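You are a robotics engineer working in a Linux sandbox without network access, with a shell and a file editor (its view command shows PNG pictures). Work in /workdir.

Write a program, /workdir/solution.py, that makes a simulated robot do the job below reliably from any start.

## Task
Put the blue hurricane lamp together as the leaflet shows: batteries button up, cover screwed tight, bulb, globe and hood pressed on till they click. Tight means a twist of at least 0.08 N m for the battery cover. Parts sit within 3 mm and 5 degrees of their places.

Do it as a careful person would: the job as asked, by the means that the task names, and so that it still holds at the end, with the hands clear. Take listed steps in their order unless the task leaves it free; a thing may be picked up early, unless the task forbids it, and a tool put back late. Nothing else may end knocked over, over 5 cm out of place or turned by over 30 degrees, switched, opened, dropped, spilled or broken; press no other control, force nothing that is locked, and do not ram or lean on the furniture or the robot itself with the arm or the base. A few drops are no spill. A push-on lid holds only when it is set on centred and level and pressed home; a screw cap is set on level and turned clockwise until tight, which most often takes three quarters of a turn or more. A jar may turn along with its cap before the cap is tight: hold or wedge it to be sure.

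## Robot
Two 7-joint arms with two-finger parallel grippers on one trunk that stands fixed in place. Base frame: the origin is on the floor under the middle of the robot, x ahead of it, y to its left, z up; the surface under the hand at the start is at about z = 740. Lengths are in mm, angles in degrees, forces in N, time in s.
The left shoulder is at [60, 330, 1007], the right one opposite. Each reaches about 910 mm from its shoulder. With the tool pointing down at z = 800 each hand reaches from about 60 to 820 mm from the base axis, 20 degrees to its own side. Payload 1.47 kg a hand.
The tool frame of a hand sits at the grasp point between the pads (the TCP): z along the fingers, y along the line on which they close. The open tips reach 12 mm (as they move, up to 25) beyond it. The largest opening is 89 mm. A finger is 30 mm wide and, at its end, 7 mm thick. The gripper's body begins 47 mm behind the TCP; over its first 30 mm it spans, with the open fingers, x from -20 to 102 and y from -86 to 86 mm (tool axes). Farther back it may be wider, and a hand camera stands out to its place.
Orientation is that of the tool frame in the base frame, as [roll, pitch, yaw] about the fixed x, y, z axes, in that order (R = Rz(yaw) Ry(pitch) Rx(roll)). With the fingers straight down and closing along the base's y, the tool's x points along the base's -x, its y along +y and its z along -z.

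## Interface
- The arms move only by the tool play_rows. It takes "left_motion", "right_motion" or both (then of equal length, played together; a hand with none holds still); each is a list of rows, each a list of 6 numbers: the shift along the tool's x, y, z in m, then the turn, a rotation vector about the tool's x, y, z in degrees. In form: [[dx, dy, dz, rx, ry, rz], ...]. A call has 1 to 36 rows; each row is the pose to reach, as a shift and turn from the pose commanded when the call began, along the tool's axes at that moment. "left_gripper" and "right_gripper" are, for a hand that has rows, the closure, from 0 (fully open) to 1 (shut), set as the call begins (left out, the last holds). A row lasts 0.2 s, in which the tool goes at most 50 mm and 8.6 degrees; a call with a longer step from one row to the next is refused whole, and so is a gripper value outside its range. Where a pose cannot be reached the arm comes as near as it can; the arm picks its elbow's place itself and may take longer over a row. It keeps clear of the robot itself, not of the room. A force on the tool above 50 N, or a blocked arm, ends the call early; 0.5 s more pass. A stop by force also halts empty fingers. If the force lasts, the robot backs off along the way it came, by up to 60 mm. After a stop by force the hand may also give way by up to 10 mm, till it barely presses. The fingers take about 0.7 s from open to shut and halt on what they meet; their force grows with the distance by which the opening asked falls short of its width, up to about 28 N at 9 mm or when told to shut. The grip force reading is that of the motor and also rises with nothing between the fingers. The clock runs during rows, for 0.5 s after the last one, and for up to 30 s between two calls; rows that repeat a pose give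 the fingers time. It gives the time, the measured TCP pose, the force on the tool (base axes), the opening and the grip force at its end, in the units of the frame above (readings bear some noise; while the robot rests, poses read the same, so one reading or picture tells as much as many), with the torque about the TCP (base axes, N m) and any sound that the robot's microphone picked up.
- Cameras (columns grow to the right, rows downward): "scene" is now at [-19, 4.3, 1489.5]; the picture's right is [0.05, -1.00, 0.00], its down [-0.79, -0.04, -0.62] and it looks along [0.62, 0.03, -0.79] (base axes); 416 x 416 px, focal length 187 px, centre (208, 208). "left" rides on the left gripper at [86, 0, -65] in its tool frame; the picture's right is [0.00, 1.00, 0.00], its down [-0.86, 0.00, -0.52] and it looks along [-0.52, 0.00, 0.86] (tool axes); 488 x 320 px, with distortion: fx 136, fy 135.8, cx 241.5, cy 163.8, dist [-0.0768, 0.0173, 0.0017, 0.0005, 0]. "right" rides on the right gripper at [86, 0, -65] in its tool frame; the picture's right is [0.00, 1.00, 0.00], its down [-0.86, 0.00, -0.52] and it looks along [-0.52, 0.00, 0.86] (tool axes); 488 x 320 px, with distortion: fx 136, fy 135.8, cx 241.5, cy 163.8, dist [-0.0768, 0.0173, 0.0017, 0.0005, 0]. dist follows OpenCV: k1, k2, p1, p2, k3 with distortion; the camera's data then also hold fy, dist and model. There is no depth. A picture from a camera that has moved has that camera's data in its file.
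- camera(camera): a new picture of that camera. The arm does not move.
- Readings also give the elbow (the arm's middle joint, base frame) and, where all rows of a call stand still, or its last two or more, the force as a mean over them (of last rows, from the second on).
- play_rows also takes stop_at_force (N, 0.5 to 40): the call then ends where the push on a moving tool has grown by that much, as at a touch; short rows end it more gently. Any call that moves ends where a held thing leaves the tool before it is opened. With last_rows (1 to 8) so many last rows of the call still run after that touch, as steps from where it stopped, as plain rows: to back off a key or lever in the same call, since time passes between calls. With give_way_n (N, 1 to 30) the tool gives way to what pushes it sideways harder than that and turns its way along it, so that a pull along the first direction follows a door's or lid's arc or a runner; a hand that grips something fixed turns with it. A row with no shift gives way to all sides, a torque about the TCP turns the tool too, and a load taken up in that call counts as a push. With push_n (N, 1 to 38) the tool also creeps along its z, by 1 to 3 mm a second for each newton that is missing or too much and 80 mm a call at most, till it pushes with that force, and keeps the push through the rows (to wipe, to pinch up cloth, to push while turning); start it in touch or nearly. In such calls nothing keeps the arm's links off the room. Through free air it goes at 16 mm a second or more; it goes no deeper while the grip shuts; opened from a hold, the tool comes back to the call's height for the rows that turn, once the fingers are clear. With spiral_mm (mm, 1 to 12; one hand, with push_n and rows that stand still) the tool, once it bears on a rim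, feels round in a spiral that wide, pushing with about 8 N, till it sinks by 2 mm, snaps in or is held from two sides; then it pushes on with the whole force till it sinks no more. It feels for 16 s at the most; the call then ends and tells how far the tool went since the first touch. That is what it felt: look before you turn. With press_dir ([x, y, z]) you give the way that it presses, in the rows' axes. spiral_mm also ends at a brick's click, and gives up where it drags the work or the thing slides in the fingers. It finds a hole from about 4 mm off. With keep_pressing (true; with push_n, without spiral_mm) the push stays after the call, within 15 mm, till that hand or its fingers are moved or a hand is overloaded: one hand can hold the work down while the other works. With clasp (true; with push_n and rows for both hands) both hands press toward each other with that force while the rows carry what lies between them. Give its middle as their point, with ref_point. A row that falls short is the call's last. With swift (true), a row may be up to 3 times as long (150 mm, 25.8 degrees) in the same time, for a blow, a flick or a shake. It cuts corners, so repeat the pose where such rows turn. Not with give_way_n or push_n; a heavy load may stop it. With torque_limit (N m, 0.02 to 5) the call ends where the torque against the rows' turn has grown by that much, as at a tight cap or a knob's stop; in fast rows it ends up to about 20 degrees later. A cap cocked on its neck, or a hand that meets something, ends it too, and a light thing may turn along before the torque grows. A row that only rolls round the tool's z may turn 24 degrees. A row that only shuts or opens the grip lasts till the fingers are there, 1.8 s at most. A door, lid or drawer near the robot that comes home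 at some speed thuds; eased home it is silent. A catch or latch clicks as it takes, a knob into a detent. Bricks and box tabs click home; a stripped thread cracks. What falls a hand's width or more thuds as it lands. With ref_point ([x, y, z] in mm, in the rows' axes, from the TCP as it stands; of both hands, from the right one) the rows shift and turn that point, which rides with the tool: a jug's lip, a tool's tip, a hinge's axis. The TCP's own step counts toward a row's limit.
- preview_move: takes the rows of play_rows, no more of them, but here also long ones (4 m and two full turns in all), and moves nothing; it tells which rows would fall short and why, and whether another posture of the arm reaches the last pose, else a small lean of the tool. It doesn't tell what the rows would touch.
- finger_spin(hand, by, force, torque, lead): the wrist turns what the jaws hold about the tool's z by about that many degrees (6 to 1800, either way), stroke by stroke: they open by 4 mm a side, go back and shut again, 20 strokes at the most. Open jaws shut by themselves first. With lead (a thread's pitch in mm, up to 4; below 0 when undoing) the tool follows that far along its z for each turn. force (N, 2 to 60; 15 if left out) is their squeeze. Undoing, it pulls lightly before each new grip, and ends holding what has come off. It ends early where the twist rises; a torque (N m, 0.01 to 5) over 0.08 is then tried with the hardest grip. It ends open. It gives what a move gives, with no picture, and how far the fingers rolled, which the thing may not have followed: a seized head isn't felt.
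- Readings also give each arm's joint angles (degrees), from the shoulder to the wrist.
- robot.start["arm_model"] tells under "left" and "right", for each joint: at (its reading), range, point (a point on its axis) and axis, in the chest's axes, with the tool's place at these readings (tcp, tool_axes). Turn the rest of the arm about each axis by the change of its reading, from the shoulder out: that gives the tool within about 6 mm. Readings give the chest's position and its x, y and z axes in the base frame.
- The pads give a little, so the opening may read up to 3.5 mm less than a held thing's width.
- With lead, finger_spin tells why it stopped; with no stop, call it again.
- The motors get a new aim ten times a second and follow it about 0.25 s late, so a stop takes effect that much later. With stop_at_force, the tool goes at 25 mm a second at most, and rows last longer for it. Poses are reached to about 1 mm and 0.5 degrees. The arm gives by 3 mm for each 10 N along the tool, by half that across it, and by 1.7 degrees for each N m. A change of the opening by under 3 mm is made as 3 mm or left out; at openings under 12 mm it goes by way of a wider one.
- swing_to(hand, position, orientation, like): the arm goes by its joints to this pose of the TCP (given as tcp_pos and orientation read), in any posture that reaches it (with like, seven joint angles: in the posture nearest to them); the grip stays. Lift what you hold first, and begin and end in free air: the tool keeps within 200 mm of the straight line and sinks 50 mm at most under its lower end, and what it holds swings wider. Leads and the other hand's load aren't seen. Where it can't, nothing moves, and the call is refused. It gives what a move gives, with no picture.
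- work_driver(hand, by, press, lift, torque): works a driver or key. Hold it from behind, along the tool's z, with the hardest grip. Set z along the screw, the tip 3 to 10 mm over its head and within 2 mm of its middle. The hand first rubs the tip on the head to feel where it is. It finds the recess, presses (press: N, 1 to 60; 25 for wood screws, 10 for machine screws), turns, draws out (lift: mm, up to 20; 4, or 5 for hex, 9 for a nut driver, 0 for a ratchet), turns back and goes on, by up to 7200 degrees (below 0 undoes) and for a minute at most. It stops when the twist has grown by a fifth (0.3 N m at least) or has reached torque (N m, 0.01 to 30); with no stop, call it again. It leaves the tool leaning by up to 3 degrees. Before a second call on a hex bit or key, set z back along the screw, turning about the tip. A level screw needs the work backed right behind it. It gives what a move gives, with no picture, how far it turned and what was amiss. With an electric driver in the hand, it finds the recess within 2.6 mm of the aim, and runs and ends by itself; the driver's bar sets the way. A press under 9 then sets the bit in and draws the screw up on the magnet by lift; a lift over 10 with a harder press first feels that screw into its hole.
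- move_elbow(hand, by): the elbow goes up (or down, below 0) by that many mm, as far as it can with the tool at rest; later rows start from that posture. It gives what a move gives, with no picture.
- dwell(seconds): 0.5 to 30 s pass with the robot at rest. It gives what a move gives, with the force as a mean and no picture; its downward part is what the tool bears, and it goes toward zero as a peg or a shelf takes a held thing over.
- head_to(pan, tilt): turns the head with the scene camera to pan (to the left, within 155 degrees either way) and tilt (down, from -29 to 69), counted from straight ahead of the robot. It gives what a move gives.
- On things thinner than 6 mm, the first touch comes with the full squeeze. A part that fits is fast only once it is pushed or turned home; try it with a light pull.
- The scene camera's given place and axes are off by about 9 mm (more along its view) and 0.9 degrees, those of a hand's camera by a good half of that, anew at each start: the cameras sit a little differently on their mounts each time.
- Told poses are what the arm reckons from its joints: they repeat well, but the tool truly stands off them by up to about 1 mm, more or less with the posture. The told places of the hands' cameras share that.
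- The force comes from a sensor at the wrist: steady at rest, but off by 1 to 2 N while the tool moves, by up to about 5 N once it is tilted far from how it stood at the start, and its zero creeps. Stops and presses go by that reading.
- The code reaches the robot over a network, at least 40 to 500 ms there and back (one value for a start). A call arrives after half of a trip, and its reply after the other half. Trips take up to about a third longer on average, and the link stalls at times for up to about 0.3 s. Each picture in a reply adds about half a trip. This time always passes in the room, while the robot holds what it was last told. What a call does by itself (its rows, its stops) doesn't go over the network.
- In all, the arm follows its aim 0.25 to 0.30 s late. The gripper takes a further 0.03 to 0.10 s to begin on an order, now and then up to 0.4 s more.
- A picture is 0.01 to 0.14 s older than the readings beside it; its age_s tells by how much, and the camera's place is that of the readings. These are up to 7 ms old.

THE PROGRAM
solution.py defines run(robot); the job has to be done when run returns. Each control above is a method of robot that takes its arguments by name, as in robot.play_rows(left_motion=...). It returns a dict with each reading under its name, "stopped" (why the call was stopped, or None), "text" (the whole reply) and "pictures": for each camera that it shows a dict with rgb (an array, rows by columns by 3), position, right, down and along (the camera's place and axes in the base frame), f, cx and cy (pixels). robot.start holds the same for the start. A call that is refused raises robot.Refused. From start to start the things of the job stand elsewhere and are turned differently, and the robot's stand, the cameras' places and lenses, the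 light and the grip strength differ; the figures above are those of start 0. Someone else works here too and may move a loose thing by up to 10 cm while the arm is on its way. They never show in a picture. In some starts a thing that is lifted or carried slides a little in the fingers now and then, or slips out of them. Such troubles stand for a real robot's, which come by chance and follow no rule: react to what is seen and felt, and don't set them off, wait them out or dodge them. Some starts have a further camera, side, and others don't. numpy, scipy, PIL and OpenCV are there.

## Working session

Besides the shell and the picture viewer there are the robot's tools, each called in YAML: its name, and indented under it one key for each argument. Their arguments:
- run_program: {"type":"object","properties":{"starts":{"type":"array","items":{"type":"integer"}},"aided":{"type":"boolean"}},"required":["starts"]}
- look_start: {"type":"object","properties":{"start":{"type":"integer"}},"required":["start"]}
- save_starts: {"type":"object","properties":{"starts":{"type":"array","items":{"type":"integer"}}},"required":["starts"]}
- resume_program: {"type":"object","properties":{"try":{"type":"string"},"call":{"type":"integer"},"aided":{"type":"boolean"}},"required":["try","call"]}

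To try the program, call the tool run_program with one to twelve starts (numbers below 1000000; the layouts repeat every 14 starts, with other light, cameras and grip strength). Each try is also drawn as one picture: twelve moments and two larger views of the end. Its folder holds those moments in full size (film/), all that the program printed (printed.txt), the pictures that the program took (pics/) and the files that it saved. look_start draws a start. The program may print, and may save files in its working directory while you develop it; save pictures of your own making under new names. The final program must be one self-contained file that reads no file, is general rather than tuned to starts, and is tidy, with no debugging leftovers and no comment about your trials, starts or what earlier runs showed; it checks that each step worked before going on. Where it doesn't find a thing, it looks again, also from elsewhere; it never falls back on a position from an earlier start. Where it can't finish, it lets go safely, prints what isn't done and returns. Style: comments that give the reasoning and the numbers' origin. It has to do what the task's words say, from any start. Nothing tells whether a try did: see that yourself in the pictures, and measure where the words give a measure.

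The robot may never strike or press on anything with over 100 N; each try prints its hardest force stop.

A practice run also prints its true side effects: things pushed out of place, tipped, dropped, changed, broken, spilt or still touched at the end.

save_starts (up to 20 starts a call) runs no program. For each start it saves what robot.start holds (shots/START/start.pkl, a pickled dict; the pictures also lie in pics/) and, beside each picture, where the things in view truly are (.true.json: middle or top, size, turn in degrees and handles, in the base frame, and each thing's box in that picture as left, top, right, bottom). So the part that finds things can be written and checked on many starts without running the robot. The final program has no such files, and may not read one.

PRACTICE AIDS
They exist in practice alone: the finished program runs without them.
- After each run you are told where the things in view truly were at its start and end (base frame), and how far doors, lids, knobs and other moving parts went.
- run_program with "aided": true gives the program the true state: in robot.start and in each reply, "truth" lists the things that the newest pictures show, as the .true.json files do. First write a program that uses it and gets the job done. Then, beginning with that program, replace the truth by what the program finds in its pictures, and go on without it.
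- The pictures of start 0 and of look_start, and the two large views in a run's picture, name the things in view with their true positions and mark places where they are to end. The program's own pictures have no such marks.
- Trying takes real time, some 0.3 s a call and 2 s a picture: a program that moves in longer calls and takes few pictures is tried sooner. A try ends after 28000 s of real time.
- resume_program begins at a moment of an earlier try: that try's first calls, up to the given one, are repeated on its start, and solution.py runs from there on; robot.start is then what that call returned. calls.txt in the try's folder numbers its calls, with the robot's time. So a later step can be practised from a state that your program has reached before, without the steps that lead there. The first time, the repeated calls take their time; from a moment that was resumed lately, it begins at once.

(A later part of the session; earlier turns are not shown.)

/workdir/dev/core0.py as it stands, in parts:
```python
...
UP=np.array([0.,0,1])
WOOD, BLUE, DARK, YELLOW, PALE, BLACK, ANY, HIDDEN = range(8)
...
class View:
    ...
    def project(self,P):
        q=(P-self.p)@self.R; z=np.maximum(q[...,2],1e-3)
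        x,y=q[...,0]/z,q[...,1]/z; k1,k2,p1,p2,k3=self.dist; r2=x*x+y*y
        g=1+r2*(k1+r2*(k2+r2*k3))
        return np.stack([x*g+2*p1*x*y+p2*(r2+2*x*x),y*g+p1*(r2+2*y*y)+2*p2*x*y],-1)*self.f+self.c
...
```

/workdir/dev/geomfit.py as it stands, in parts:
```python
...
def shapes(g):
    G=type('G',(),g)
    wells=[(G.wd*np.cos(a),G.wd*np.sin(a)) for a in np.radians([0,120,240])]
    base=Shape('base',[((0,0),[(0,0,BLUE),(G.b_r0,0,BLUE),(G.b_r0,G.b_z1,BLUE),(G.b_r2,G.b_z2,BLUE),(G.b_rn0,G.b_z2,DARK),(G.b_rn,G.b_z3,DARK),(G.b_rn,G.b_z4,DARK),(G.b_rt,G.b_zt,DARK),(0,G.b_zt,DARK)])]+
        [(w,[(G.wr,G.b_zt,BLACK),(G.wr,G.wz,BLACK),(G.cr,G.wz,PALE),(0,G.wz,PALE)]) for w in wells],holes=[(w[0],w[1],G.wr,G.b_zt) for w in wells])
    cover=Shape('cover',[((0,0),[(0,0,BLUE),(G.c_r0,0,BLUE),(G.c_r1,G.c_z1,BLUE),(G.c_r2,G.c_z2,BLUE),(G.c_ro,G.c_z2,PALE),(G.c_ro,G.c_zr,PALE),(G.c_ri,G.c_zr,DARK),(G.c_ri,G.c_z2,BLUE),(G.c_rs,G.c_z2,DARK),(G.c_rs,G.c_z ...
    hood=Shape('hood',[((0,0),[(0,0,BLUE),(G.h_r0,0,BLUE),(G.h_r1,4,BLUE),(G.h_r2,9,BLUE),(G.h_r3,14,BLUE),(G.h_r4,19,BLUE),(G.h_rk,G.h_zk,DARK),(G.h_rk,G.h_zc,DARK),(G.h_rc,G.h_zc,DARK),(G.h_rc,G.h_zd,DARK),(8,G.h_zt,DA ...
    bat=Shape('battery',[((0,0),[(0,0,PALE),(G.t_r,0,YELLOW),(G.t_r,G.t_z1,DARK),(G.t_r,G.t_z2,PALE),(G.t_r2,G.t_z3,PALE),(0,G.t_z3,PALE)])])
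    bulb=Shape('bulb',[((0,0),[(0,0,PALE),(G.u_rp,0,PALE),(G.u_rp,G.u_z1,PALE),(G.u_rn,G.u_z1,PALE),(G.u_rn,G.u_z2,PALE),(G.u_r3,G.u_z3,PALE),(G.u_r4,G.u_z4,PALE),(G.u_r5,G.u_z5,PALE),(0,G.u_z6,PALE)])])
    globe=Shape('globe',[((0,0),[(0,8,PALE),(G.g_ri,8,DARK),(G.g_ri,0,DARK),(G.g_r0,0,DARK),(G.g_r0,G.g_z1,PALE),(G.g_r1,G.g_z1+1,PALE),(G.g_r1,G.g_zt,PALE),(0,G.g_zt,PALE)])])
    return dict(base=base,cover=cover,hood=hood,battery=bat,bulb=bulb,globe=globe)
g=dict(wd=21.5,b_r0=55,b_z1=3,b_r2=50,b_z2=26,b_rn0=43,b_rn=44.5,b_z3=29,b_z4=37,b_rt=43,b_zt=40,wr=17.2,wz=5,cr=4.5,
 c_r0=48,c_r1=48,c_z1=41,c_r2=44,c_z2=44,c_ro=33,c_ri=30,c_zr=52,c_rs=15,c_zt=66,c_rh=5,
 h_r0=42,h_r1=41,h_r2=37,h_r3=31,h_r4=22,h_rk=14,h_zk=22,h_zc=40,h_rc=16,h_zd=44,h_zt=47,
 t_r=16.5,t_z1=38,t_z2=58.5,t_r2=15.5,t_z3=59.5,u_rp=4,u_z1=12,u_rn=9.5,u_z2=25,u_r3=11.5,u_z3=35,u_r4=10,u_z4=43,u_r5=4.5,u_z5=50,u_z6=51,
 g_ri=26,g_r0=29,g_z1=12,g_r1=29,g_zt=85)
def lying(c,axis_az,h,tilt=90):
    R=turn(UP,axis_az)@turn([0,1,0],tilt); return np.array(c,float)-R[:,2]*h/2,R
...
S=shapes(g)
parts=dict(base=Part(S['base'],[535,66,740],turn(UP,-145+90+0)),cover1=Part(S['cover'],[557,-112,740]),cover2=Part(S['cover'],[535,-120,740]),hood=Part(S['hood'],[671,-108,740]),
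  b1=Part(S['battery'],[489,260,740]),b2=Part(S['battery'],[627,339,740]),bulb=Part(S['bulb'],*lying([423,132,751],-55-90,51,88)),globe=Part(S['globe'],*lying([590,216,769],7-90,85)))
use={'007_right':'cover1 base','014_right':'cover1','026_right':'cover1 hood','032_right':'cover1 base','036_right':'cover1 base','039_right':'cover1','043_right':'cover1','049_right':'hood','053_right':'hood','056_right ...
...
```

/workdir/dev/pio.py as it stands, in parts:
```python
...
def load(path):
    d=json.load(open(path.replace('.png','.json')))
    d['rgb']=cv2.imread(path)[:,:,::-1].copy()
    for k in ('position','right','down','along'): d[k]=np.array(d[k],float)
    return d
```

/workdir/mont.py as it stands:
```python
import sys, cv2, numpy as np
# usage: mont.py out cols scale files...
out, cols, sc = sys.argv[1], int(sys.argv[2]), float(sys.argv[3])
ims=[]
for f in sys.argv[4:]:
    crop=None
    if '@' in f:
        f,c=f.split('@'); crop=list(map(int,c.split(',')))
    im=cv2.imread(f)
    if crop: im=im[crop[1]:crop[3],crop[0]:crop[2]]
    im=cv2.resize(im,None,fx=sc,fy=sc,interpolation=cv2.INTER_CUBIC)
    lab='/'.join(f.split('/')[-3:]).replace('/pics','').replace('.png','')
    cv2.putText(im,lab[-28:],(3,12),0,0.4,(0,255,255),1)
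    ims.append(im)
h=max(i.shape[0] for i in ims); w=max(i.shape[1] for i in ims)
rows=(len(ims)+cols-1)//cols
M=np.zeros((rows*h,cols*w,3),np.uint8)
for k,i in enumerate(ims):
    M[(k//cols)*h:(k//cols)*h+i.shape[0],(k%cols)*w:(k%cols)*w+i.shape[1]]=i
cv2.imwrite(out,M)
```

View /workdir/view/a.png

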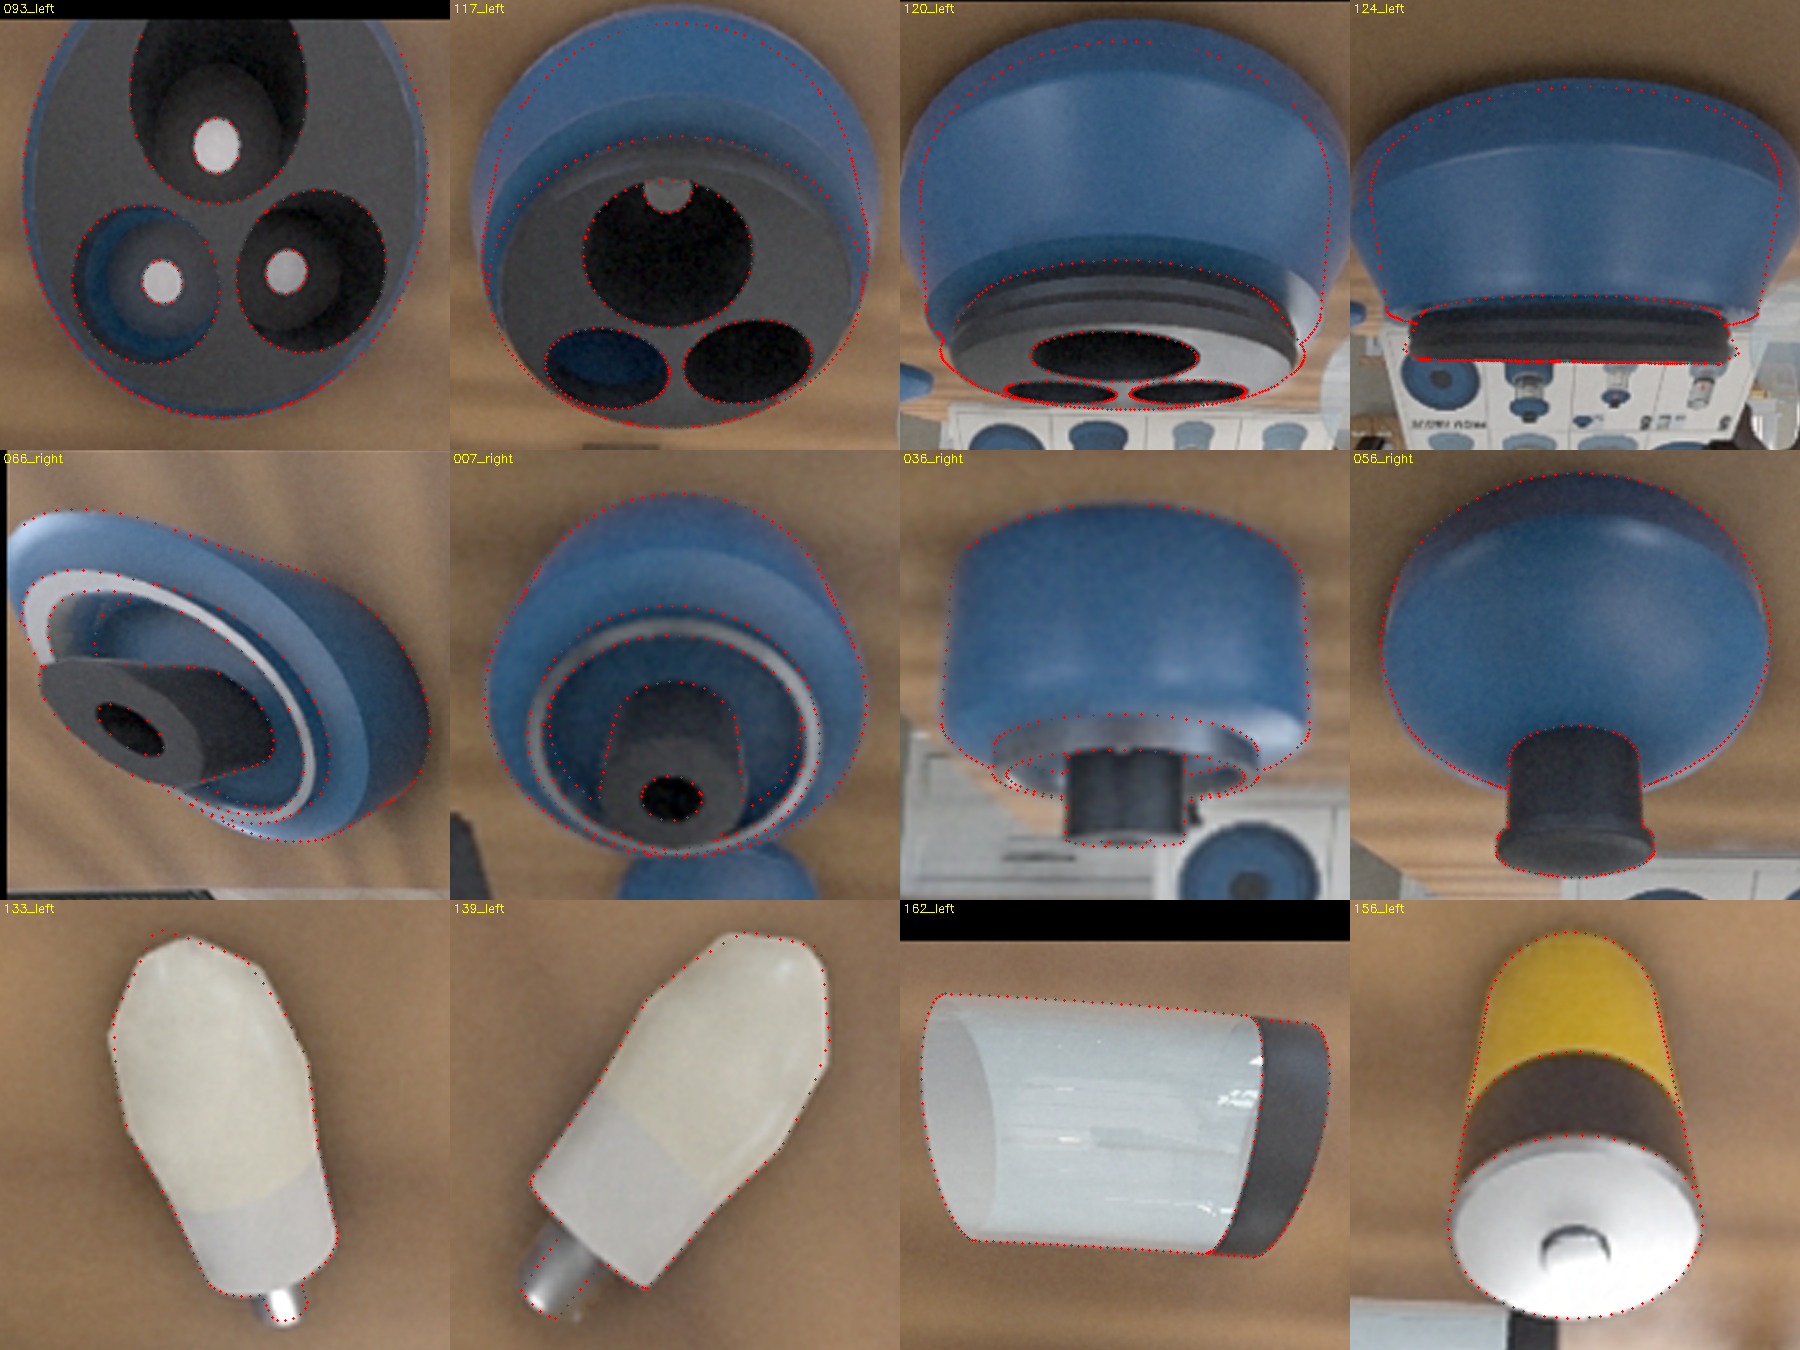

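```bash
cd /workdir; python3 - <<'E'
s=open('dev/geomfit.py').read()
s=s.replace("b_r0=55,b_z1=3,b_r2=50,b_z2=26,b_rn0=43,b_rn=44.5,b_z3=29,b_z4=37,b_rt=43,b_zt=40,wr=17.2,wz=5,cr=4.5","b_r0=55,b_z1=10,b_r2=48,b_z2=28,b_rn0=41,b_rn=42.5,b_z3=32,b_z4=38,b_rt=41,b_zt=40,wr=17,wz=7,cr=6")
s=s.replace("(G.h_r1,4,BLUE),(G.h_r2,9,BLUE),(G.h_r3,14,BLUE),(G.h_r4,19,BLUE)","(G.h_r1,7,BLUE),(G.h_r2,12,BLUE),(G.h_r3,16,BLUE),(G.h_r4,20,BLUE)").replace("h_r1=41,h_r2=37,h_r3=31,h_r4=22","h_r1=42,h_r2=37,h_r3=31,h_r4=21")
s=s.replace("u_rp=4,u_z1=12,u_rn=9.5,u_z2=25,u_r3=11.5,u_z3=35,u_r4=10,u_z4=43,u_r5=4.5,u_z5=50,u_z6=51","u_rp=5,u_z1=10,u_rn=10.5,u_z2=24,u_r3=11.5,u_z3=35,u_r4=8,u_z4=45,u_r5=4,u_z5=50,u_z6=51")
s=s.replace("lying([423,132,751],-55-90,51,88)","lying([423,132,751],-160,51,88)").replace("[557,-112,740]","[553,-121,740]")
open('dev/geomfit.py','w').write(s)
E
python3 dev/geomfit.py -175; python3 - <<'E'
import cv2
a=cv2.imread('/workdir/view/a.png'); import numpy as np
cv2.imwrite('/workdir/view/a.png',np.vstack([a[:450,900:],np.hstack([a[450:900,1350:],a[900:,450:900]])]))
E
```

```text
0.19665203988552094 intr [-0.05 -0.41 -0.19]
{'left': array([-2.94,  0.92,  6.96, -0.12,  0.17, -1.05]), 'right': array([-3.9 , -2.38,  2.09, -0.28,  0.21, -0.15])}
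base [535.02  65.71 740.01] [535.04  65.75 759.28] [0. 0. 1.] -174.61186090211743
cover1 [ 552.79 -121.76  740.  ] [ 552.81 -121.75  772.55] [0. 0. 1.] -18.574112664926094
cover2 [ 535.91 -120.92  740.  ] [ 535.92 -120.92  772.55] [0. 0. 1.] 9.268318922988223
hood [ 670.99 -108.45  740.  ] [ 670.99 -108.45  762.72] [-0.  0.  1.] 55.240114700463806
b1 [488.01 259.96 740.01] [488.01 259.97 768.89] [0. 0. 1.] 25.982723710347674
b2 [626.95 338.82 740.  ] [626.95 338.82 768.88] [-0. -0.  1.] 6.281792170657014
bulb [445.29 139.79 748.58] [421.6  131.22 749.63] [-0.94 -0.34  0.04] -177.88571172262158
globe [591.98 258.34 767.99] [590.18 216.33 767.91] [-0.04 -1.   -0.  ] -0.6643626103529642
{'wd': 21.9, 'b_r0': 55.2, 'b_z1': 11.2, 'b_r2': 48.8, 'b_z2': 26.9, 'b_rn0': 40.0, 'b_rn': 42.4, 'b_z3': 34.6, 'b_z4': 35.7, 'b_rt': 41.1, 'b_zt': 38.5, 'wr': 17.0, 'wz': 5.4, 'cr': 6.2, 'c_r0': 47.9, 'c_r1': 47.1, 'c_z1': 38.3, 'c_r2': 43.0, 'c_z2': 42.3, 'c_ro': 33.8, 'c_ri': 30.5, 'c_zr': 49.4, 'c_rs': 15.1, 'c_zt': 65.1, 'c_rh': 6.2, 'h_r0': 41.7, 'h_r1': 41.8, 'h_r2': 35.3, 'h_r3': 28.3, 'h_r4': 20.5, 'h_rk': 14.5, 'h_zk': 21.2, 'h_zc': 40.4, 'h_rc': 16.7, 'h_zd': 42.8, 'h_zt': 45.4, 't_r': 16.4, 't_z1': 39.2, 't_z2': 56.2, 't_r2': 15.6, 't_z3': 57.8, 'u_rp': 3.7, 'u_z1': 11.0, 'u_rn': 10.6, 'u_z2': 24.7, 'u_r3': 11.6, 'u_z3': 35.1, 'u_r4': 9.1, 'u_z4': 45.1, 'u_r5': 3.2, 'u_z5': 50.0, 'u_z6': 50.4, 'g_ri': 26.0, 'g_r0': 28.7, 'g_z1': 14.4, 'g_r1': 29.0, 'g_zt': 84.1}
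own [0.51 0.53 0.53 0.03 0.04 0.04]
```

View /workdir/view/a.png

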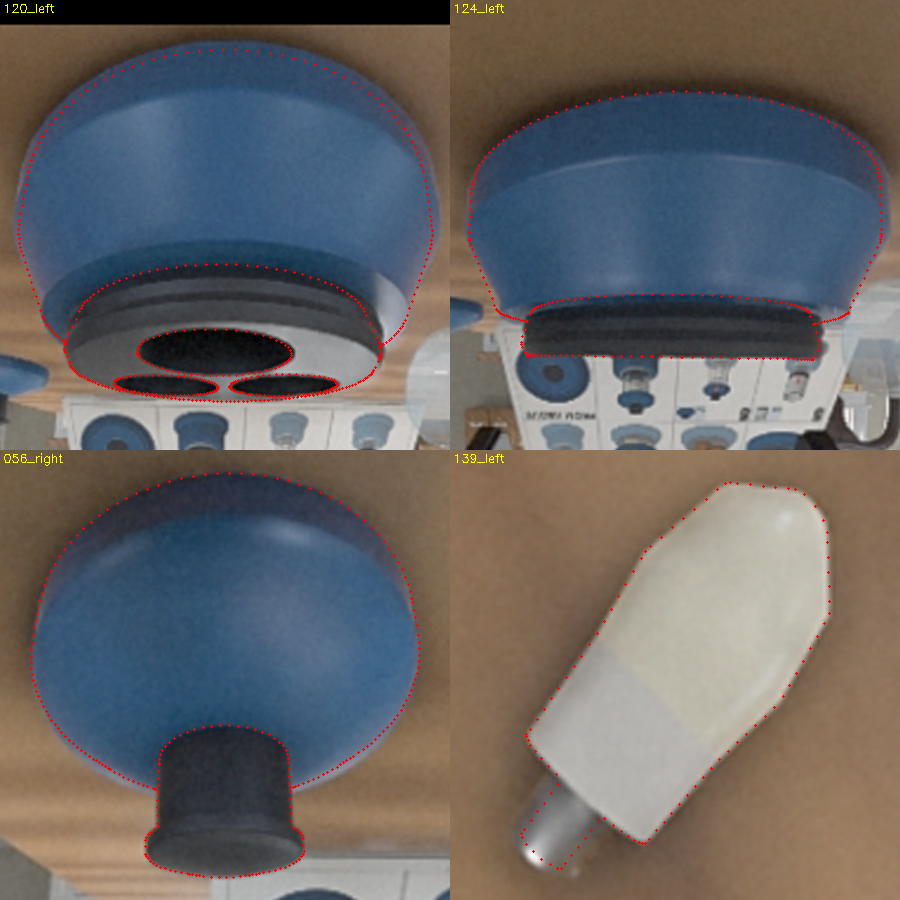

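```bash
cd /workdir
cat > dev/base1.py <<'E'
import numpy as np, json, pickle
from scipy.spatial.transform import Rotation as Rot
np.set_printoptions(precision=1,suppress=True,linewidth=200)
def unit(v):
    v=np.asarray(v,float); return v/np.linalg.norm(v)
def rpy(o): return Rot.from_euler('xyz',o,degrees=True).as_matrix()
def to_rpy(R): return Rot.from_matrix(R).as_euler('xyz',degrees=True).tolist()
def rot(axis,deg): return Rot.from_rotvec(unit(axis)*np.radians(deg)).as_matrix()
DOWN=np.diag([-1.,1.,-1.]); Z=np.array([0,0,1.])
def down(yaw=0,pitch=0): return rot([0,0,1],yaw)@rot([0,1,0],-pitch)@DOWN
CAM=np.array([86.,0,-65])
def campose(c,yaw,pitch):
    R=down(yaw,pitch); return np.array(c,float)-R@CAM,R
class Bot:
    def __init__(s,robot):
        s.r=robot; s.last=dict(robot.start); s.cmd={h:s.pose(h) for h in('left','right')}; s.truth={}
        s.n=0
    def upd(s,rep,h=None,tag=''):
        s.last.update(rep); s.n+=1
        known=('clock','left_','right_','chest','head','left joints','right joints')
        extra=[l for l in rep['text'].split('\n') if not l.startswith(known)]
        if h:
            q,Q=s.pose(h); c,C=s.cmd[h]
            print(f"#{s.n} {s.last['clock']} {tag} {h} at {q} d {q-c} ang {np.degrees(Rot.from_matrix(C.T@Q).magnitude()):.1f} F {s.last[h+'_contact_force']} M {s.last[h+'_moment']} w {s.last[h+'_width']} g {s.last[h+'_grip_force']} j {np.round(s.last[h+'_joint angles']).astype(int)}",extra or '')
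        return rep
    def pose(s,h): return np.array(s.last[h+'_tcp_pos'],float), rpy(s.last[h+'_orientation'])
    def move(s,h,p=None,R=None,width=None,grip=None,step=40,rstep=8,hold=1,tag='move',**kw):
        if R is None: R=s.cmd[h][1]
        if p is None: p=s.cmd[h][0]
        p=np.array(p,float); p0,R0=s.cmd[h]
        d=R0.T@(p-p0); rv=Rot.from_matrix(R0.T@R).as_rotvec(degrees=True)
        n=max(1,int(np.ceil(np.linalg.norm(d)/step)),int(np.ceil(np.linalg.norm(rv)/rstep)))
        rows=[list(np.r_[d/1000,rv]*(k/n)) for k in range(1,n+1)]
        a={h+'_motion':rows+[rows[-1]]*hold}; a.update(kw)
        if width is not None: grip=min(1,max(0,1-width/88.8))
        if grip is not None: a[h+'_gripper']=grip
        rep=s.r.play_rows(**a); s.cmd[h]=(p,R); s.upd(rep,h,tag)
        if rep['stopped'] or 'push_n' in kw: s.cmd[h]=s.pose(h)
        return rep
    def by(s,h,d,**kw): return s.move(h,s.cmd[h][0]+np.array(d,float),**kw)
    def swing(s,h,p,R,like=None):
        a=dict(hand=h,position=list(map(float,p)),orientation=to_rpy(R))
        if like is not None: a['like']=list(like)
        rep=s.r.swing_to(**a); s.cmd[h]=(np.array(p,float),R); return s.upd(rep,h,'swing')
    def snap(s,h): 
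        r=s.upd(s.r.camera(camera=h)); print('   pic',h,'call',s.n); return r
    def show(s,*names):
        for t in s.last.get('truth',[]):
            if any(n in t['name'] for n in names): print('   truth',t['name'],t['centre'],t['yaw'],t['tilt'],t['foot_top_z'])
E
cat > dev/e3.py <<'E'
def run(robot):
    b=Bot(robot)
    L,Rt='left','right'
    b.swing(L,[450,250,950],down(0),like=[0,0,0,120,0,60,-150])
    # look at the left hand with the right camera
    p,R=campose([450,30,950],90,59); b.swing(Rt,p,R,like=[30,0,0,120,-90,60,60])
    b.move(L,[450,270,920]); b.snap(Rt)
    b.move(L,R=down(90)); b.snap(Rt); b.snap(L)
    for w in (60,33,0):
        b.move(L,width=w,hold=4); b.snap(Rt); b.snap(L)
    b.move(L,R=down(0)); b.snap(Rt)
    b.move(L,width=55,hold=3)
    for k in range(3): b.move(L,hold=0,tag='still')
    for d in (.3,.3,.3,-.3,-.3,-.3): b.by(L,[d,0,0],tag='tiny')
    b.swing(Rt,[400,-250,1000],down(0),like=[20,0,0,120,0,60,-150])
    base=np.array([535,65.7,740])
    for (x,y),wa in zip([(489,260),(627,339),(353,275)],[-55,65,185]):
        u=np.array([np.cos(np.radians(wa)),np.sin(np.radians(wa)),0]); well=base+21.9*u
        yaw={-55:125,65:65,185:5}[wa]; Rp=down(yaw); xg=4*np.sign(Rp[:,0]@u)
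        R0=down(20)
        g=np.array([x,y,804.])+R0[:,0]*xg
        b.move(L,g+[0,0,80],R0,width=55); b.move(L,g,step=20,stop_at_force=8); b.move(L,grip=1,hold=4); b.snap(L)
        b.by(L,[0,0,80],step=20); 
        t=well+Rp[:,0]*xg+[0,0,64+80]
        b.move(L,t,Rp,step=30); b.move(L,t-[0,0,35]); b.snap(L)
        b.move(L,t-[0,0,80],step=3,stop_at_force=4)
        if b.pose(L)[0][2]>820:
            b.move(L,hold=3,push_n=8,spiral_mm=4,tag='spiral')
        b.snap(L)
        b.move(L,width=42,hold=3); b.by(L,[0,0,80],step=20); b.snap(L); b.show('battery','base')
E
cat dev/base1.py dev/e3.py > solution.py
```

```text
(no output)
```

run_program:
  starts: [0]
  aided: true

```text
start 0: the program ran to its end; ended at 121 s after 68 calls; force stops 0; side effects: none; picture: runs/006_start0/film.png
truly, at the start (base frame, mm): lamp base middle [535.0, 66.0, 760.0], turned -145.0 degrees; yellow battery middle [353.0, 275.0, 770.0], turned -63.0 degrees; yellow battery middle [627.0, 339.0, 770.0], turned -43.0 degrees; yellow battery middle [489.0, 260.0, 770.0], turned 31.0 degrees; battery cover middle [468.0, -112.0, 773.0], turned -151.0 degrees; lamp bulb middle [423.0, 132.0, 751.0], turned -55.0 degrees; lamp globe middle [590.0, 216.0, 769.0], turned 7.0 degrees; lamp hood middle [671.0, -108.0, 763.0], turned 119.0 degrees; driftwood stick middle [590.0, 505.0, 747.0], turned 1.0 degrees; driftwood stick middle [600.0, 565.0, 747.0], turned -2.0 degrees
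truly, at the end (base frame, mm): lamp base middle [535.0, 66.0, 760.0], turned -145.0 degrees; yellow battery middle [514.0, 65.0, 777.0], turned -78.0 degrees; yellow battery middle [544.0, 87.0, 777.0], turned 2.0 degrees; yellow battery middle [548.0, 48.0, 777.0], turned 136.0 degrees; battery cover middle [468.0, -112.0, 773.0], turned -151.0 degrees; lamp bulb middle [423.0, 132.0, 751.0], turned -55.0 degrees; lamp globe middle [590.0, 216.0, 769.0], turned 7.0 degrees; lamp hood middle [671.0, -108.0, 763.0], turned 119.0 degrees; bulb holder middle [680.0, 40.0, 748.0], turned -90.0 degrees; leaflet middle [889.0, 100.0, 873.0], turned -90.0 degrees
0.1, 0.2, 0.2] M [-0.03, -0.02, 0.0] w 42.1 g 0.1 j [ 18  18  10 107  -3  55 -86] 
   pic left call 55
   truth lamp base [535.0, 66.0, 760.0] -145.0 0 [740.0, 780.0]
   truth yellow battery [353.0, 275.0, 770.0] -63.0 0 [740.0, 801.0]
   truth yellow battery [544.0, 87.0, 777.0] 2.0 0 [747.0, 808.0]
   truth yellow battery [548.0, 48.0, 777.0] 136.0 0 [747.0, 808.0]
   truth battery cover [468.0, -112.0, 773.0] -151.0 0 [740.0, 806.0]
#56 99.3 move left at [348.3 274.1 883.2] d [-0.9  0.5 -0.8] ang 0.4 F [-0.2, 0.1, 0.2] M [-0.02, -0.03, 0.01] w 54.7 g 0.0 j [  11  -29    0  159    0   50 -149] 
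#57 103.5 move left at [348.6 273.7 803.9] d [-0.6  0.1 -0.1] ang 0.4 F [-0.1, 0.1, 0.2] M [-0.02, -0.01, 0.0] w 54.7 g 0.1 j [  11  -15    0  164   -1   31 -148] 
#58 105.8 move left at [348.8 273.6 803.3] d [-0.4 -0.  -0.7] ang 0.3 F [-0.9, 0.2, 0.8] M [0.02, 0.02, 0.0] w 32.9 g 28.0 j [  11  -15    0  164   -1   31 -148] 
   pic left call 59
#60 108.0 move left at [348.7 273.6 883.6] d [-0.5 -0.  -0.4] ang 0.4 F [-0.2, 0.1, -1.1] M [-0.02, -0.03, 0.0] w 32.9 g 28.2 j [  12  -29   -1  158   -1   50 -148] 
#61 110.9 move left at [508.9  64.2 883.6] d [-0.3  0.8 -0.4] ang 0.1 F [-0.3, 0.4, -1.3] M [-0.06, -0.04, 0.0] w 32.9 g 27.6 j [  22   15    9  112   -3   53 -142] 
#62 112.1 move left at [508.6  64.  847.8] d [-0.6  0.6 -1.2] ang 0.1 F [-0.2, 0.2, -1.1] M [-0.04, -0.03, 0.0] w 32.9 g 28.0 j [  22   18    9  114   -4   48 -142] 
   pic left call 63
#64 116.6 move left at [509.4  64.1 810.8] d [0.2 0.7 6.8] ang 0.1 F [-0.3, 0.2, 0.3] M [-0.03, -0.02, 0.0] w 32.9 g 28.3 j [  22   22    9  116   -5   42 -141] ["stopped in row 15 (left hand): the force on the tool changed by as much as was asked; the commanded pose now lies on the row's line, as far along as the tool got"]
   pic left call 65
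#66 118.9 move left at [509.4  64.  810.9] d [ 0.  -0.1  0.1] ang 0.0 F [-0.2, 0.3, 0.2] M [-0.06, -0.03, 0.0] w 42.1 g 0.1 j [  22   22    9  116   -5   42 -141] 
#67 120.7 move left at [508.9  64.1 891. ] d [-0.5  0.   0.2] ang 0.0 F [-0.2, 0.3, 0.2] M [-0.04, -0.03, 0.0] w 42.1 g 0.0 j [  21   15   10  112   -3   54 -142] 
   pic left call 68
   truth lamp base [535.0, 66.0, 760.0] -145.0 0 [740.0, 780.0]
   truth yellow battery [514.0, 65.0, 777.0] -78.0 0 [747.0, 808.0]
   truth yellow battery [544.0, 87.0, 777.0] 2.0 0 [747.0, 808.0]
   truth yellow battery [548.0, 48.0, 777.0] 136.0 0 [747.0, 808.0]
   truth battery cover [468.0, -112.0, 773.0] -151.0 0 [740.0, 806.0]
```

```bash
cd /workdir; grep -v truth runs/006_start0/printed.txt | sed -e 's/ M \[[^]]*\]//' | cut -c1-190 | head -56; ls runs/006_start0/pics/*.png | tail -n +4 | xargs -n1 basename | tr '\n' ' '; python3 mont.py view/a.png 5 0.75 $(ls runs/006_start0/pics/*.png | tail -n +4 | head -20)
```

```text
#1 2.0 swing left at [450.2 249.6 949.8] d [ 0.2 -0.4 -0.2] ang 0.1 F [0.2, 0.0, 0.1] w 88.8 g 0.0 j [  15  -12   -3  133   -1   59 -168] 
#2 8.2 swing right at [449.9 129.9 990. ] d [-0.1 -0.1 -0.2] ang 0.4 F [-0.2, -0.1, 0.1] w 88.8 g 0.0 j [-35  51  85 126 -13   9 130] 
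#3 9.6 move left at [449.8 269.8 919.9] d [-0.2 -0.2 -0.1] ang 0.2 F [0.0, 0.0, 0.0] w 88.8 g 0.1 j [  14  -11   -5  137   -1   54 -170] 
   pic right call 4
#5 13.5 move left at [449.9 270.  920.1] d [-0.1  0.   0.1] ang 0.1 F [-0.1, 0.1, -0.1] w 88.8 g 0.0 j [  6 -11   3 137   1  54 -82] 
   pic right call 6
   pic left call 7
#8 16.4 move left at [449.9 270.  920.1] d [-0.1  0.   0.1] ang 0.1 F [-0.1, 0.0, -0.2] w 60.0 g 0.1 j [  6 -11   3 137   1  54 -82] 
   pic right call 9
   pic left call 10
#11 19.5 move left at [449.9 270.1 920.1] d [-0.1  0.1  0.1] ang 0.1 F [-0.1, -0.1, -0.1] w 32.9 g 0.0 j [  6 -11   3 137   1  54 -82] 
   pic right call 12
   pic left call 13
#14 22.7 move left at [449.9 270.  920.1] d [-0.1  0.   0.1] ang 0.1 F [-0.1, 0.0, -0.2] w 0.0 g 23.1 j [  6 -11   3 137   1  54 -82] 
   pic right call 15
   pic left call 16
#17 27.1 move left at [449.9 269.9 920. ] d [-0.1 -0.1  0. ] ang 0.1 F [0.0, -0.1, 0.0] w 0.0 g 22.6 j [  14  -11   -6  137   -1   54 -170] 
   pic right call 18
#19 29.6 move left at [449.9 269.9 920. ] d [-0.1 -0.1  0. ] ang 0.0 F [-0.1, 0.0, -0.1] w 55.2 g 0.1 j [  14  -11   -6  137   -1   54 -170] 
#20 30.6 still left at [449.9 269.9 920. ] d [-0.1 -0.1  0. ] ang 0.0 F [-0.2, 0.0, -0.2] w 55.2 g 0.0 j [  14  -11   -6  137   -1   54 -170] 
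#21 31.7 still left at [449.9 269.9 920. ] d [-0.1 -0.1  0. ] ang 0.0 F [-0.1, -0.1, -0.1] w 55.2 g 0.1 j [  14  -11   -6  137   -1   54 -170] 
#22 32.7 still left at [449.9 269.9 920. ] d [-0.1 -0.1  0. ] ang 0.0 F [-0.1, 0.0, -0.1] w 55.2 g 0.0 j [  14  -11   -6  137   -1   54 -170] 
#23 33.9 tiny left at [449.9 269.9 920. ] d [-0.4 -0.1  0. ] ang 0.0 F [0.0, -0.1, -0.1] w 55.2 g 0.0 j [  14  -11   -6  137   -1   54 -170] 
#24 35.2 tiny left at [451.  269.9 919.8] d [ 0.4 -0.1 -0.2] ang 0.0 F [-0.2, 0.0, -0.2] w 55.2 g 0.0 j [  14  -11   -6  137   -1   54 -170] 
#25 36.5 tiny left at [451.  269.9 919.9] d [ 0.1 -0.1 -0.1] ang 0.0 F [-0.2, -0.1, -0.2] w 55.2 g 0.1 j [  14  -11   -6  137   -1   54 -170] 
#26 37.7 tiny left at [451.  269.9 919.9] d [ 0.4 -0.1 -0.1] ang 0.0 F [-0.2, 0.0, 0.0] w 55.2 g 0.1 j [  14  -11   -6  137   -1   54 -170] 
#27 39.0 tiny left at [450.1 269.8 920. ] d [-0.2 -0.2  0. ] ang 0.0 F [-0.1, 0.0, -0.3] w 55.2 g 0.1 j [  14  -11   -6  137   -1   54 -170] 
#28 40.3 tiny left at [450.1 269.8 920. ] d [ 0.1 -0.2  0. ] ang 0.0 F [-0.1, 0.0, -0.1] w 55.2 g 0.1 j [  14  -11   -6  137   -1   54 -170] 
#29 46.9 swing right at [ 399.6 -250.1 1000.4] d [-0.4 -0.1  0.4] ang 0.1 F [-0.1, 0.4, 0.0] w 88.8 g 0.0 j [  42  -28  -25  135  -12   71 -156] 
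#30 48.5 move left at [485.7 258.3 883.9] d [ 0.5 -0.3 -0.1] ang 0.2 F [-0.3, 0.0, 0.0] w 55.2 g 0.0 j [  14   -1   -4  133    0   48 -150] 
#31 52.7 move left at [485.4 258.8 804.1] d [0.2 0.2 0.1] ang 0.1 F [-0.2, -0.1, 0.0] w 55.2 g 0.0 j [  13    9   -4  136    1   35 -151] 
#32 54.9 move left at [485.1 258.7 803.9] d [-0.1  0.1 -0.1] ang 0.1 F [0.1, -0.4, 0.3] w 32.4 g 27.3 j [  13    9   -4  137    1   35 -151] 
   pic left call 33
#34 57.2 move left at [485.  258.5 884.2] d [-0.2 -0.1  0.2] ang 0.1 F [-0.1, 0.1, -1.5] w 32.4 g 27.5 j [  13   -1   -4  133    0   48 -150] 
#35 61.0 move left at [550.   44.2 883.7] d [ 0.1 -0.3 -0.3] ang 0.2 F [-0.4, 0.0, -1.4] w 32.4 g 28.1 j [ 32  23  -2 101   0  56 -25] 
#36 62.3 move left at [549.2  44.6 848.1] d [-0.7  0.1 -0.9] ang 0.2 F [-0.3, -0.3, -1.3] w 32.4 g 27.9 j [ 32  26  -1 103   0  51 -25] 
   pic left call 37
#38 66.8 move left at [550.   44.3 811.3] d [ 0.1 -0.2  7.3] ang 0.3 F [-0.2, 0.2, -0.2] w 32.4 g 28.3 j [ 31  29  -1 104   0  46 -25] ["stopped in row 16 (left hand): the force on the tool 
   pic left call 39
#40 69.1 move left at [550.   44.3 811.3] d [0. 0. 0.] ang 0.0 F [-0.3, 0.1, 0.1] w 41.6 g 0.0 j [ 31  29  -1 104   0  46 -25] 
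#41 71.0 move left at [550.1  44.8 891.3] d [0.1 0.5 0. ] ang 0.1 F [-0.3, 0.0, 0.2] w 41.6 g 0.0 j [ 31  22  -1 100   0  57 -25] 
   pic left call 42
#43 75.2 move left at [629.8 341.4 882.8] d [-1.   1.  -1.2] ang 0.5 F [-0.4, 0.1, 0.1] w 54.7 g 0.1 j [  -7   24    6  100   -3   57 -159] 
#44 79.4 move left at [629.8 341.  802.8] d [-1.   0.6 -1.2] ang 0.5 F [-0.3, 0.0, 0.3] w 54.7 g 0.1 j [  -5   31    4  103   -2   46 -159] 
#45 81.7 move left at [629.9 340.9 803.2] d [-0.9  0.5 -0.8] ang 0.5 F [-0.1, -0.3, 0.8] w 32.9 g 27.6 j [  -5   31    4  103   -2   46 -159] 
   pic left call 46
#47 83.9 move left at [629.9 341.  883. ] d [-0.9  0.6 -1. ] ang 0.5 F [-0.4, -0.3, -0.9] w 32.9 g 28.3 j [  -6   24    5  100   -2   57 -159] 
#48 86.8 move left at [545.9  89.4 883.5] d [-0.   0.2 -0.5] ang 0.3 F [-0.4, 0.0, -1.3] w 32.9 g 28.1 j [ 19  19   8 107  -3  55 -86] 
#49 88.0 move left at [545.3  89.7 848. ] d [-0.6  0.5 -1. ] ang 0.4 F [-0.2, 0.0, -1.3] w 32.9 g 27.7 j [ 19  22   8 109  -4  50 -86] 
   pic left call 50
#51 92.2 move left at [545.7  88.7 810.4] d [-0.2 -0.5  6.4] ang 0.4 F [-0.3, -1.4, 0.5] w 32.9 g 28.3 j [ 19  26   8 110  -5  44 -85] ["stopped in row 15 (left hand): the force on the tool 
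   pic left call 52
#53 94.5 move left at [545.5  89.7 810.3] d [-0.2  1.  -0.1] ang 0.1 F [-0.1, 0.0, 0.2] w 42.1 g 0.1 j [ 19  26   8 111  -5  44 -85] 
#54 96.5 move left at [545.3  89.3 890.6] d [-0.4  0.6  0.2] ang 0.1 F [-0.1, 0.2, 0.2] w 42.1 g 0.1 j [ 18  18  10 107  -3  55 -86] 
   pic left call 55
#56 99.3 move left at [348.3 274.1 883.2] d [-0.9  0.5 -0.8] ang 0.4 F [-0.2, 0.1, 0.2] w 54.7 g 0.0 j [  11  -29    0  159    0   50 -149] 
005_right.png 008_right.png 009_left.png 011_right.png 012_left.png 015_right.png 016_left.png 018_right.png 019_left.png 022_right.png 041_left.png 046_left.png 049_left.png 052_left.png 058_left.png 063_left.png 066_left.png 069_left.png 075_left.png 080_left.png 082_left.png 086_left.png 
```

View /workdir/view/a.png

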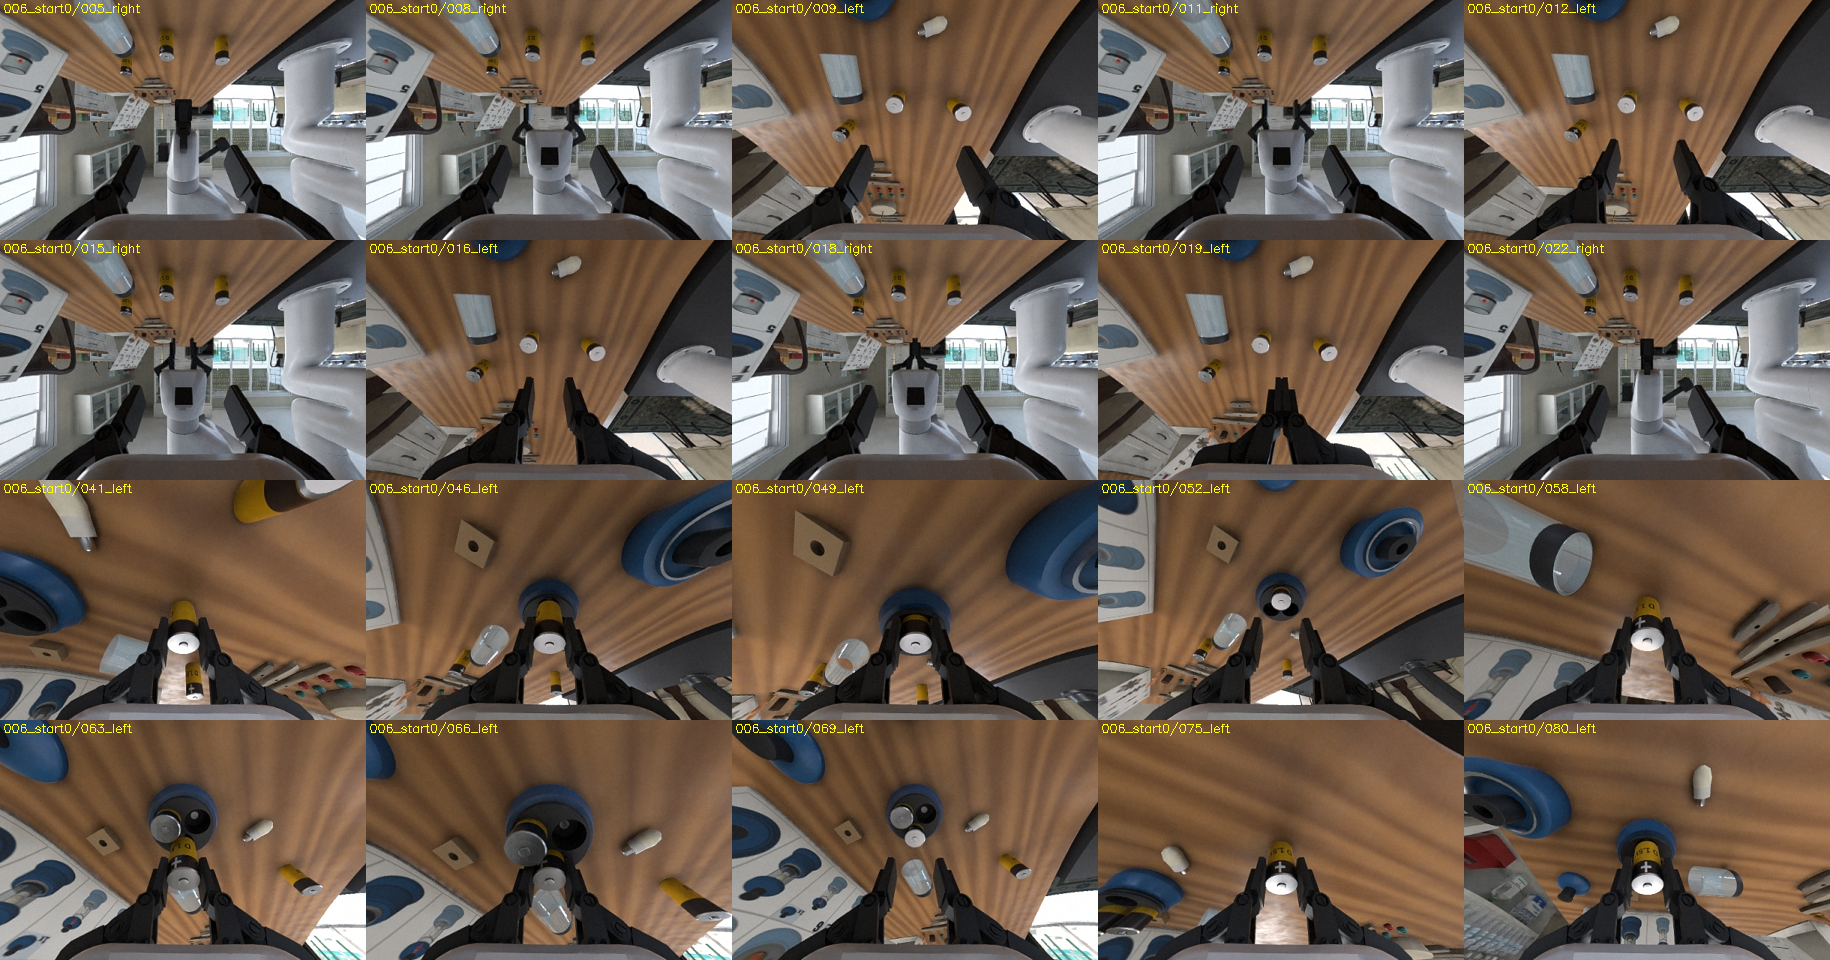

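```bash
cd /workdir; python3 - <<'E'
import sys; sys.path.insert(0,'dev')
from core0 import *; from pio import load
m=np.r_[-3.9,-2.38,2.09,np.radians([-.28,.21,-.15])]
def rect(n,y0,W=(-130,130),H=(-40,280),s=2):
    v=View(load(f'runs/006_start0/pics/{n}_right.png'),m)
    a,b=np.meshgrid(np.arange(W[0],W[1],1/s),np.arange(H[1],H[0],-1/s))
    P=np.array([450,y0,920.])+a[...,None]*np.array([1,0,0])+b[...,None]*UP
    uv=v.project(P).astype(np.float32); im=cv2.remap(v.rgb,uv[...,0],uv[...,1],cv2.INTER_CUBIC)
    im=(255*(im/255.)**0.6).astype(np.uint8)[:,:,::-1].copy()
    for k in range(-120,300,20):
        x=int((k-W[0])*s); y=int((H[1]-k)*s)
        cv2.line(im,(x,0),(x,8),(0,0,255),1); cv2.putText(im,str(k),(x-10,20),0,0.33,(0,0,255))
        cv2.line(im,(0,y),(8,y),(0,0,255),1); cv2.putText(im,str(k),(10,y+3),0,0.33,(0,0,255))
    return im
cv2.imwrite('view/a.png',np.hstack([rect('022',262),rect('008',255),rect('015',255)]))
E
```

```text
(no output)
```

View /workdir/view/a.png

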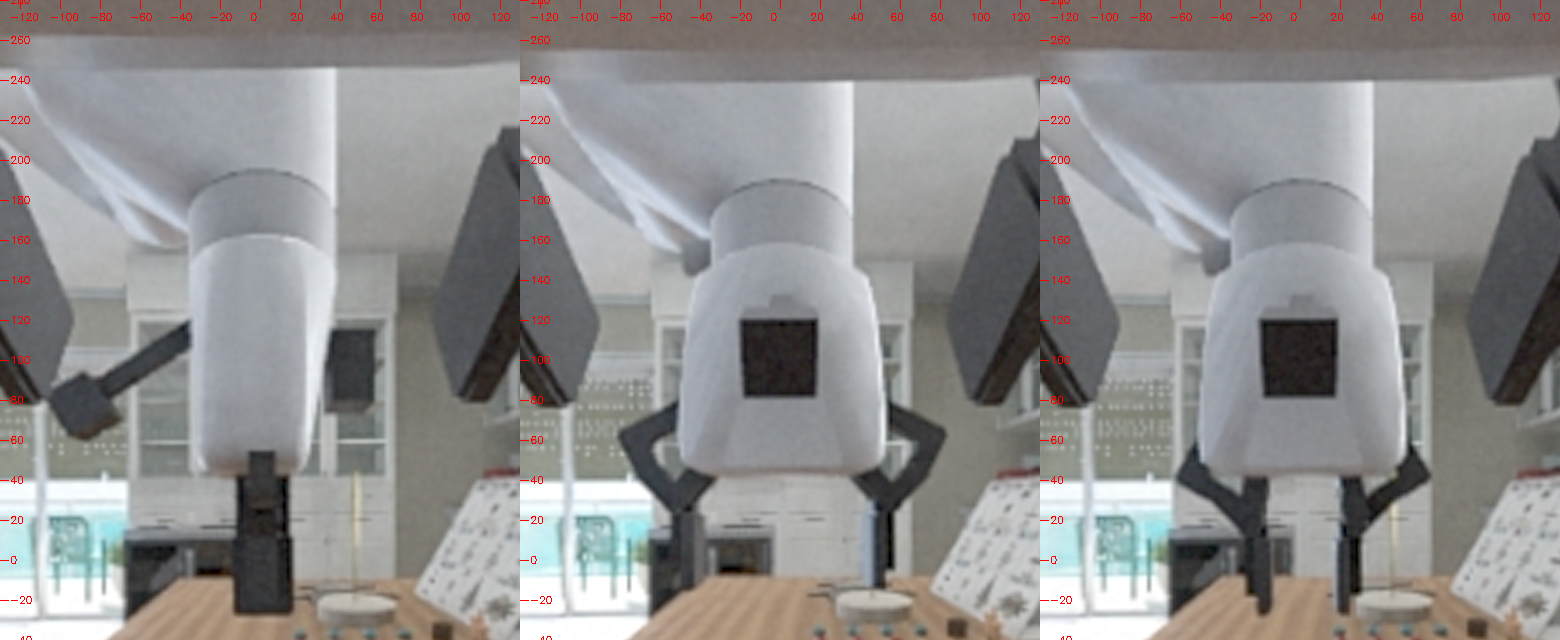

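```bash
cd /workdir
cat > dev/e4.py <<'E'
def run(robot):
    b=Bot(robot); L,Rt='left','right'
    b.swing(L,[420,400,1000],down(0),like=[0,0,0,120,0,60,-150])
    g=np.array([468,-112,740+52+24.6]); R0=down(10)
    b.move(Rt,g+[0,0,60],R0,width=50); b.move(Rt,g,step=20,stop_at_force=8); b.move(Rt,grip=1,hold=4); b.snap(Rt)
    b.by(Rt,[0,0,90],step=20); b.snap(Rt)
    t=np.array([535,65.7,g[2]])
    b.move(Rt,t+[0,0,90],down(30),step=30); b.snap(Rt); b.move(Rt,t+[0,0,50],step=10,stop_at_force=5)
    b.move(Rt,t+[0,0,20],step=2,stop_at_force=4); b.snap(Rt); b.show('cover','base')
    b.move(Rt,push_n=5,hold=3)
    for k in range(10):
        r=b.move(Rt,R=b.cmd[Rt][1]@rot(Z,30),push_n=5,torque_limit=0.15,rstep=5,tag='turn')
        b.snap(Rt); b.show('cover','base')
        if r['stopped']: break
    print(r['text'])
E
cat dev/base1.py dev/e4.py > solution.py
```

```text
(no output)
```

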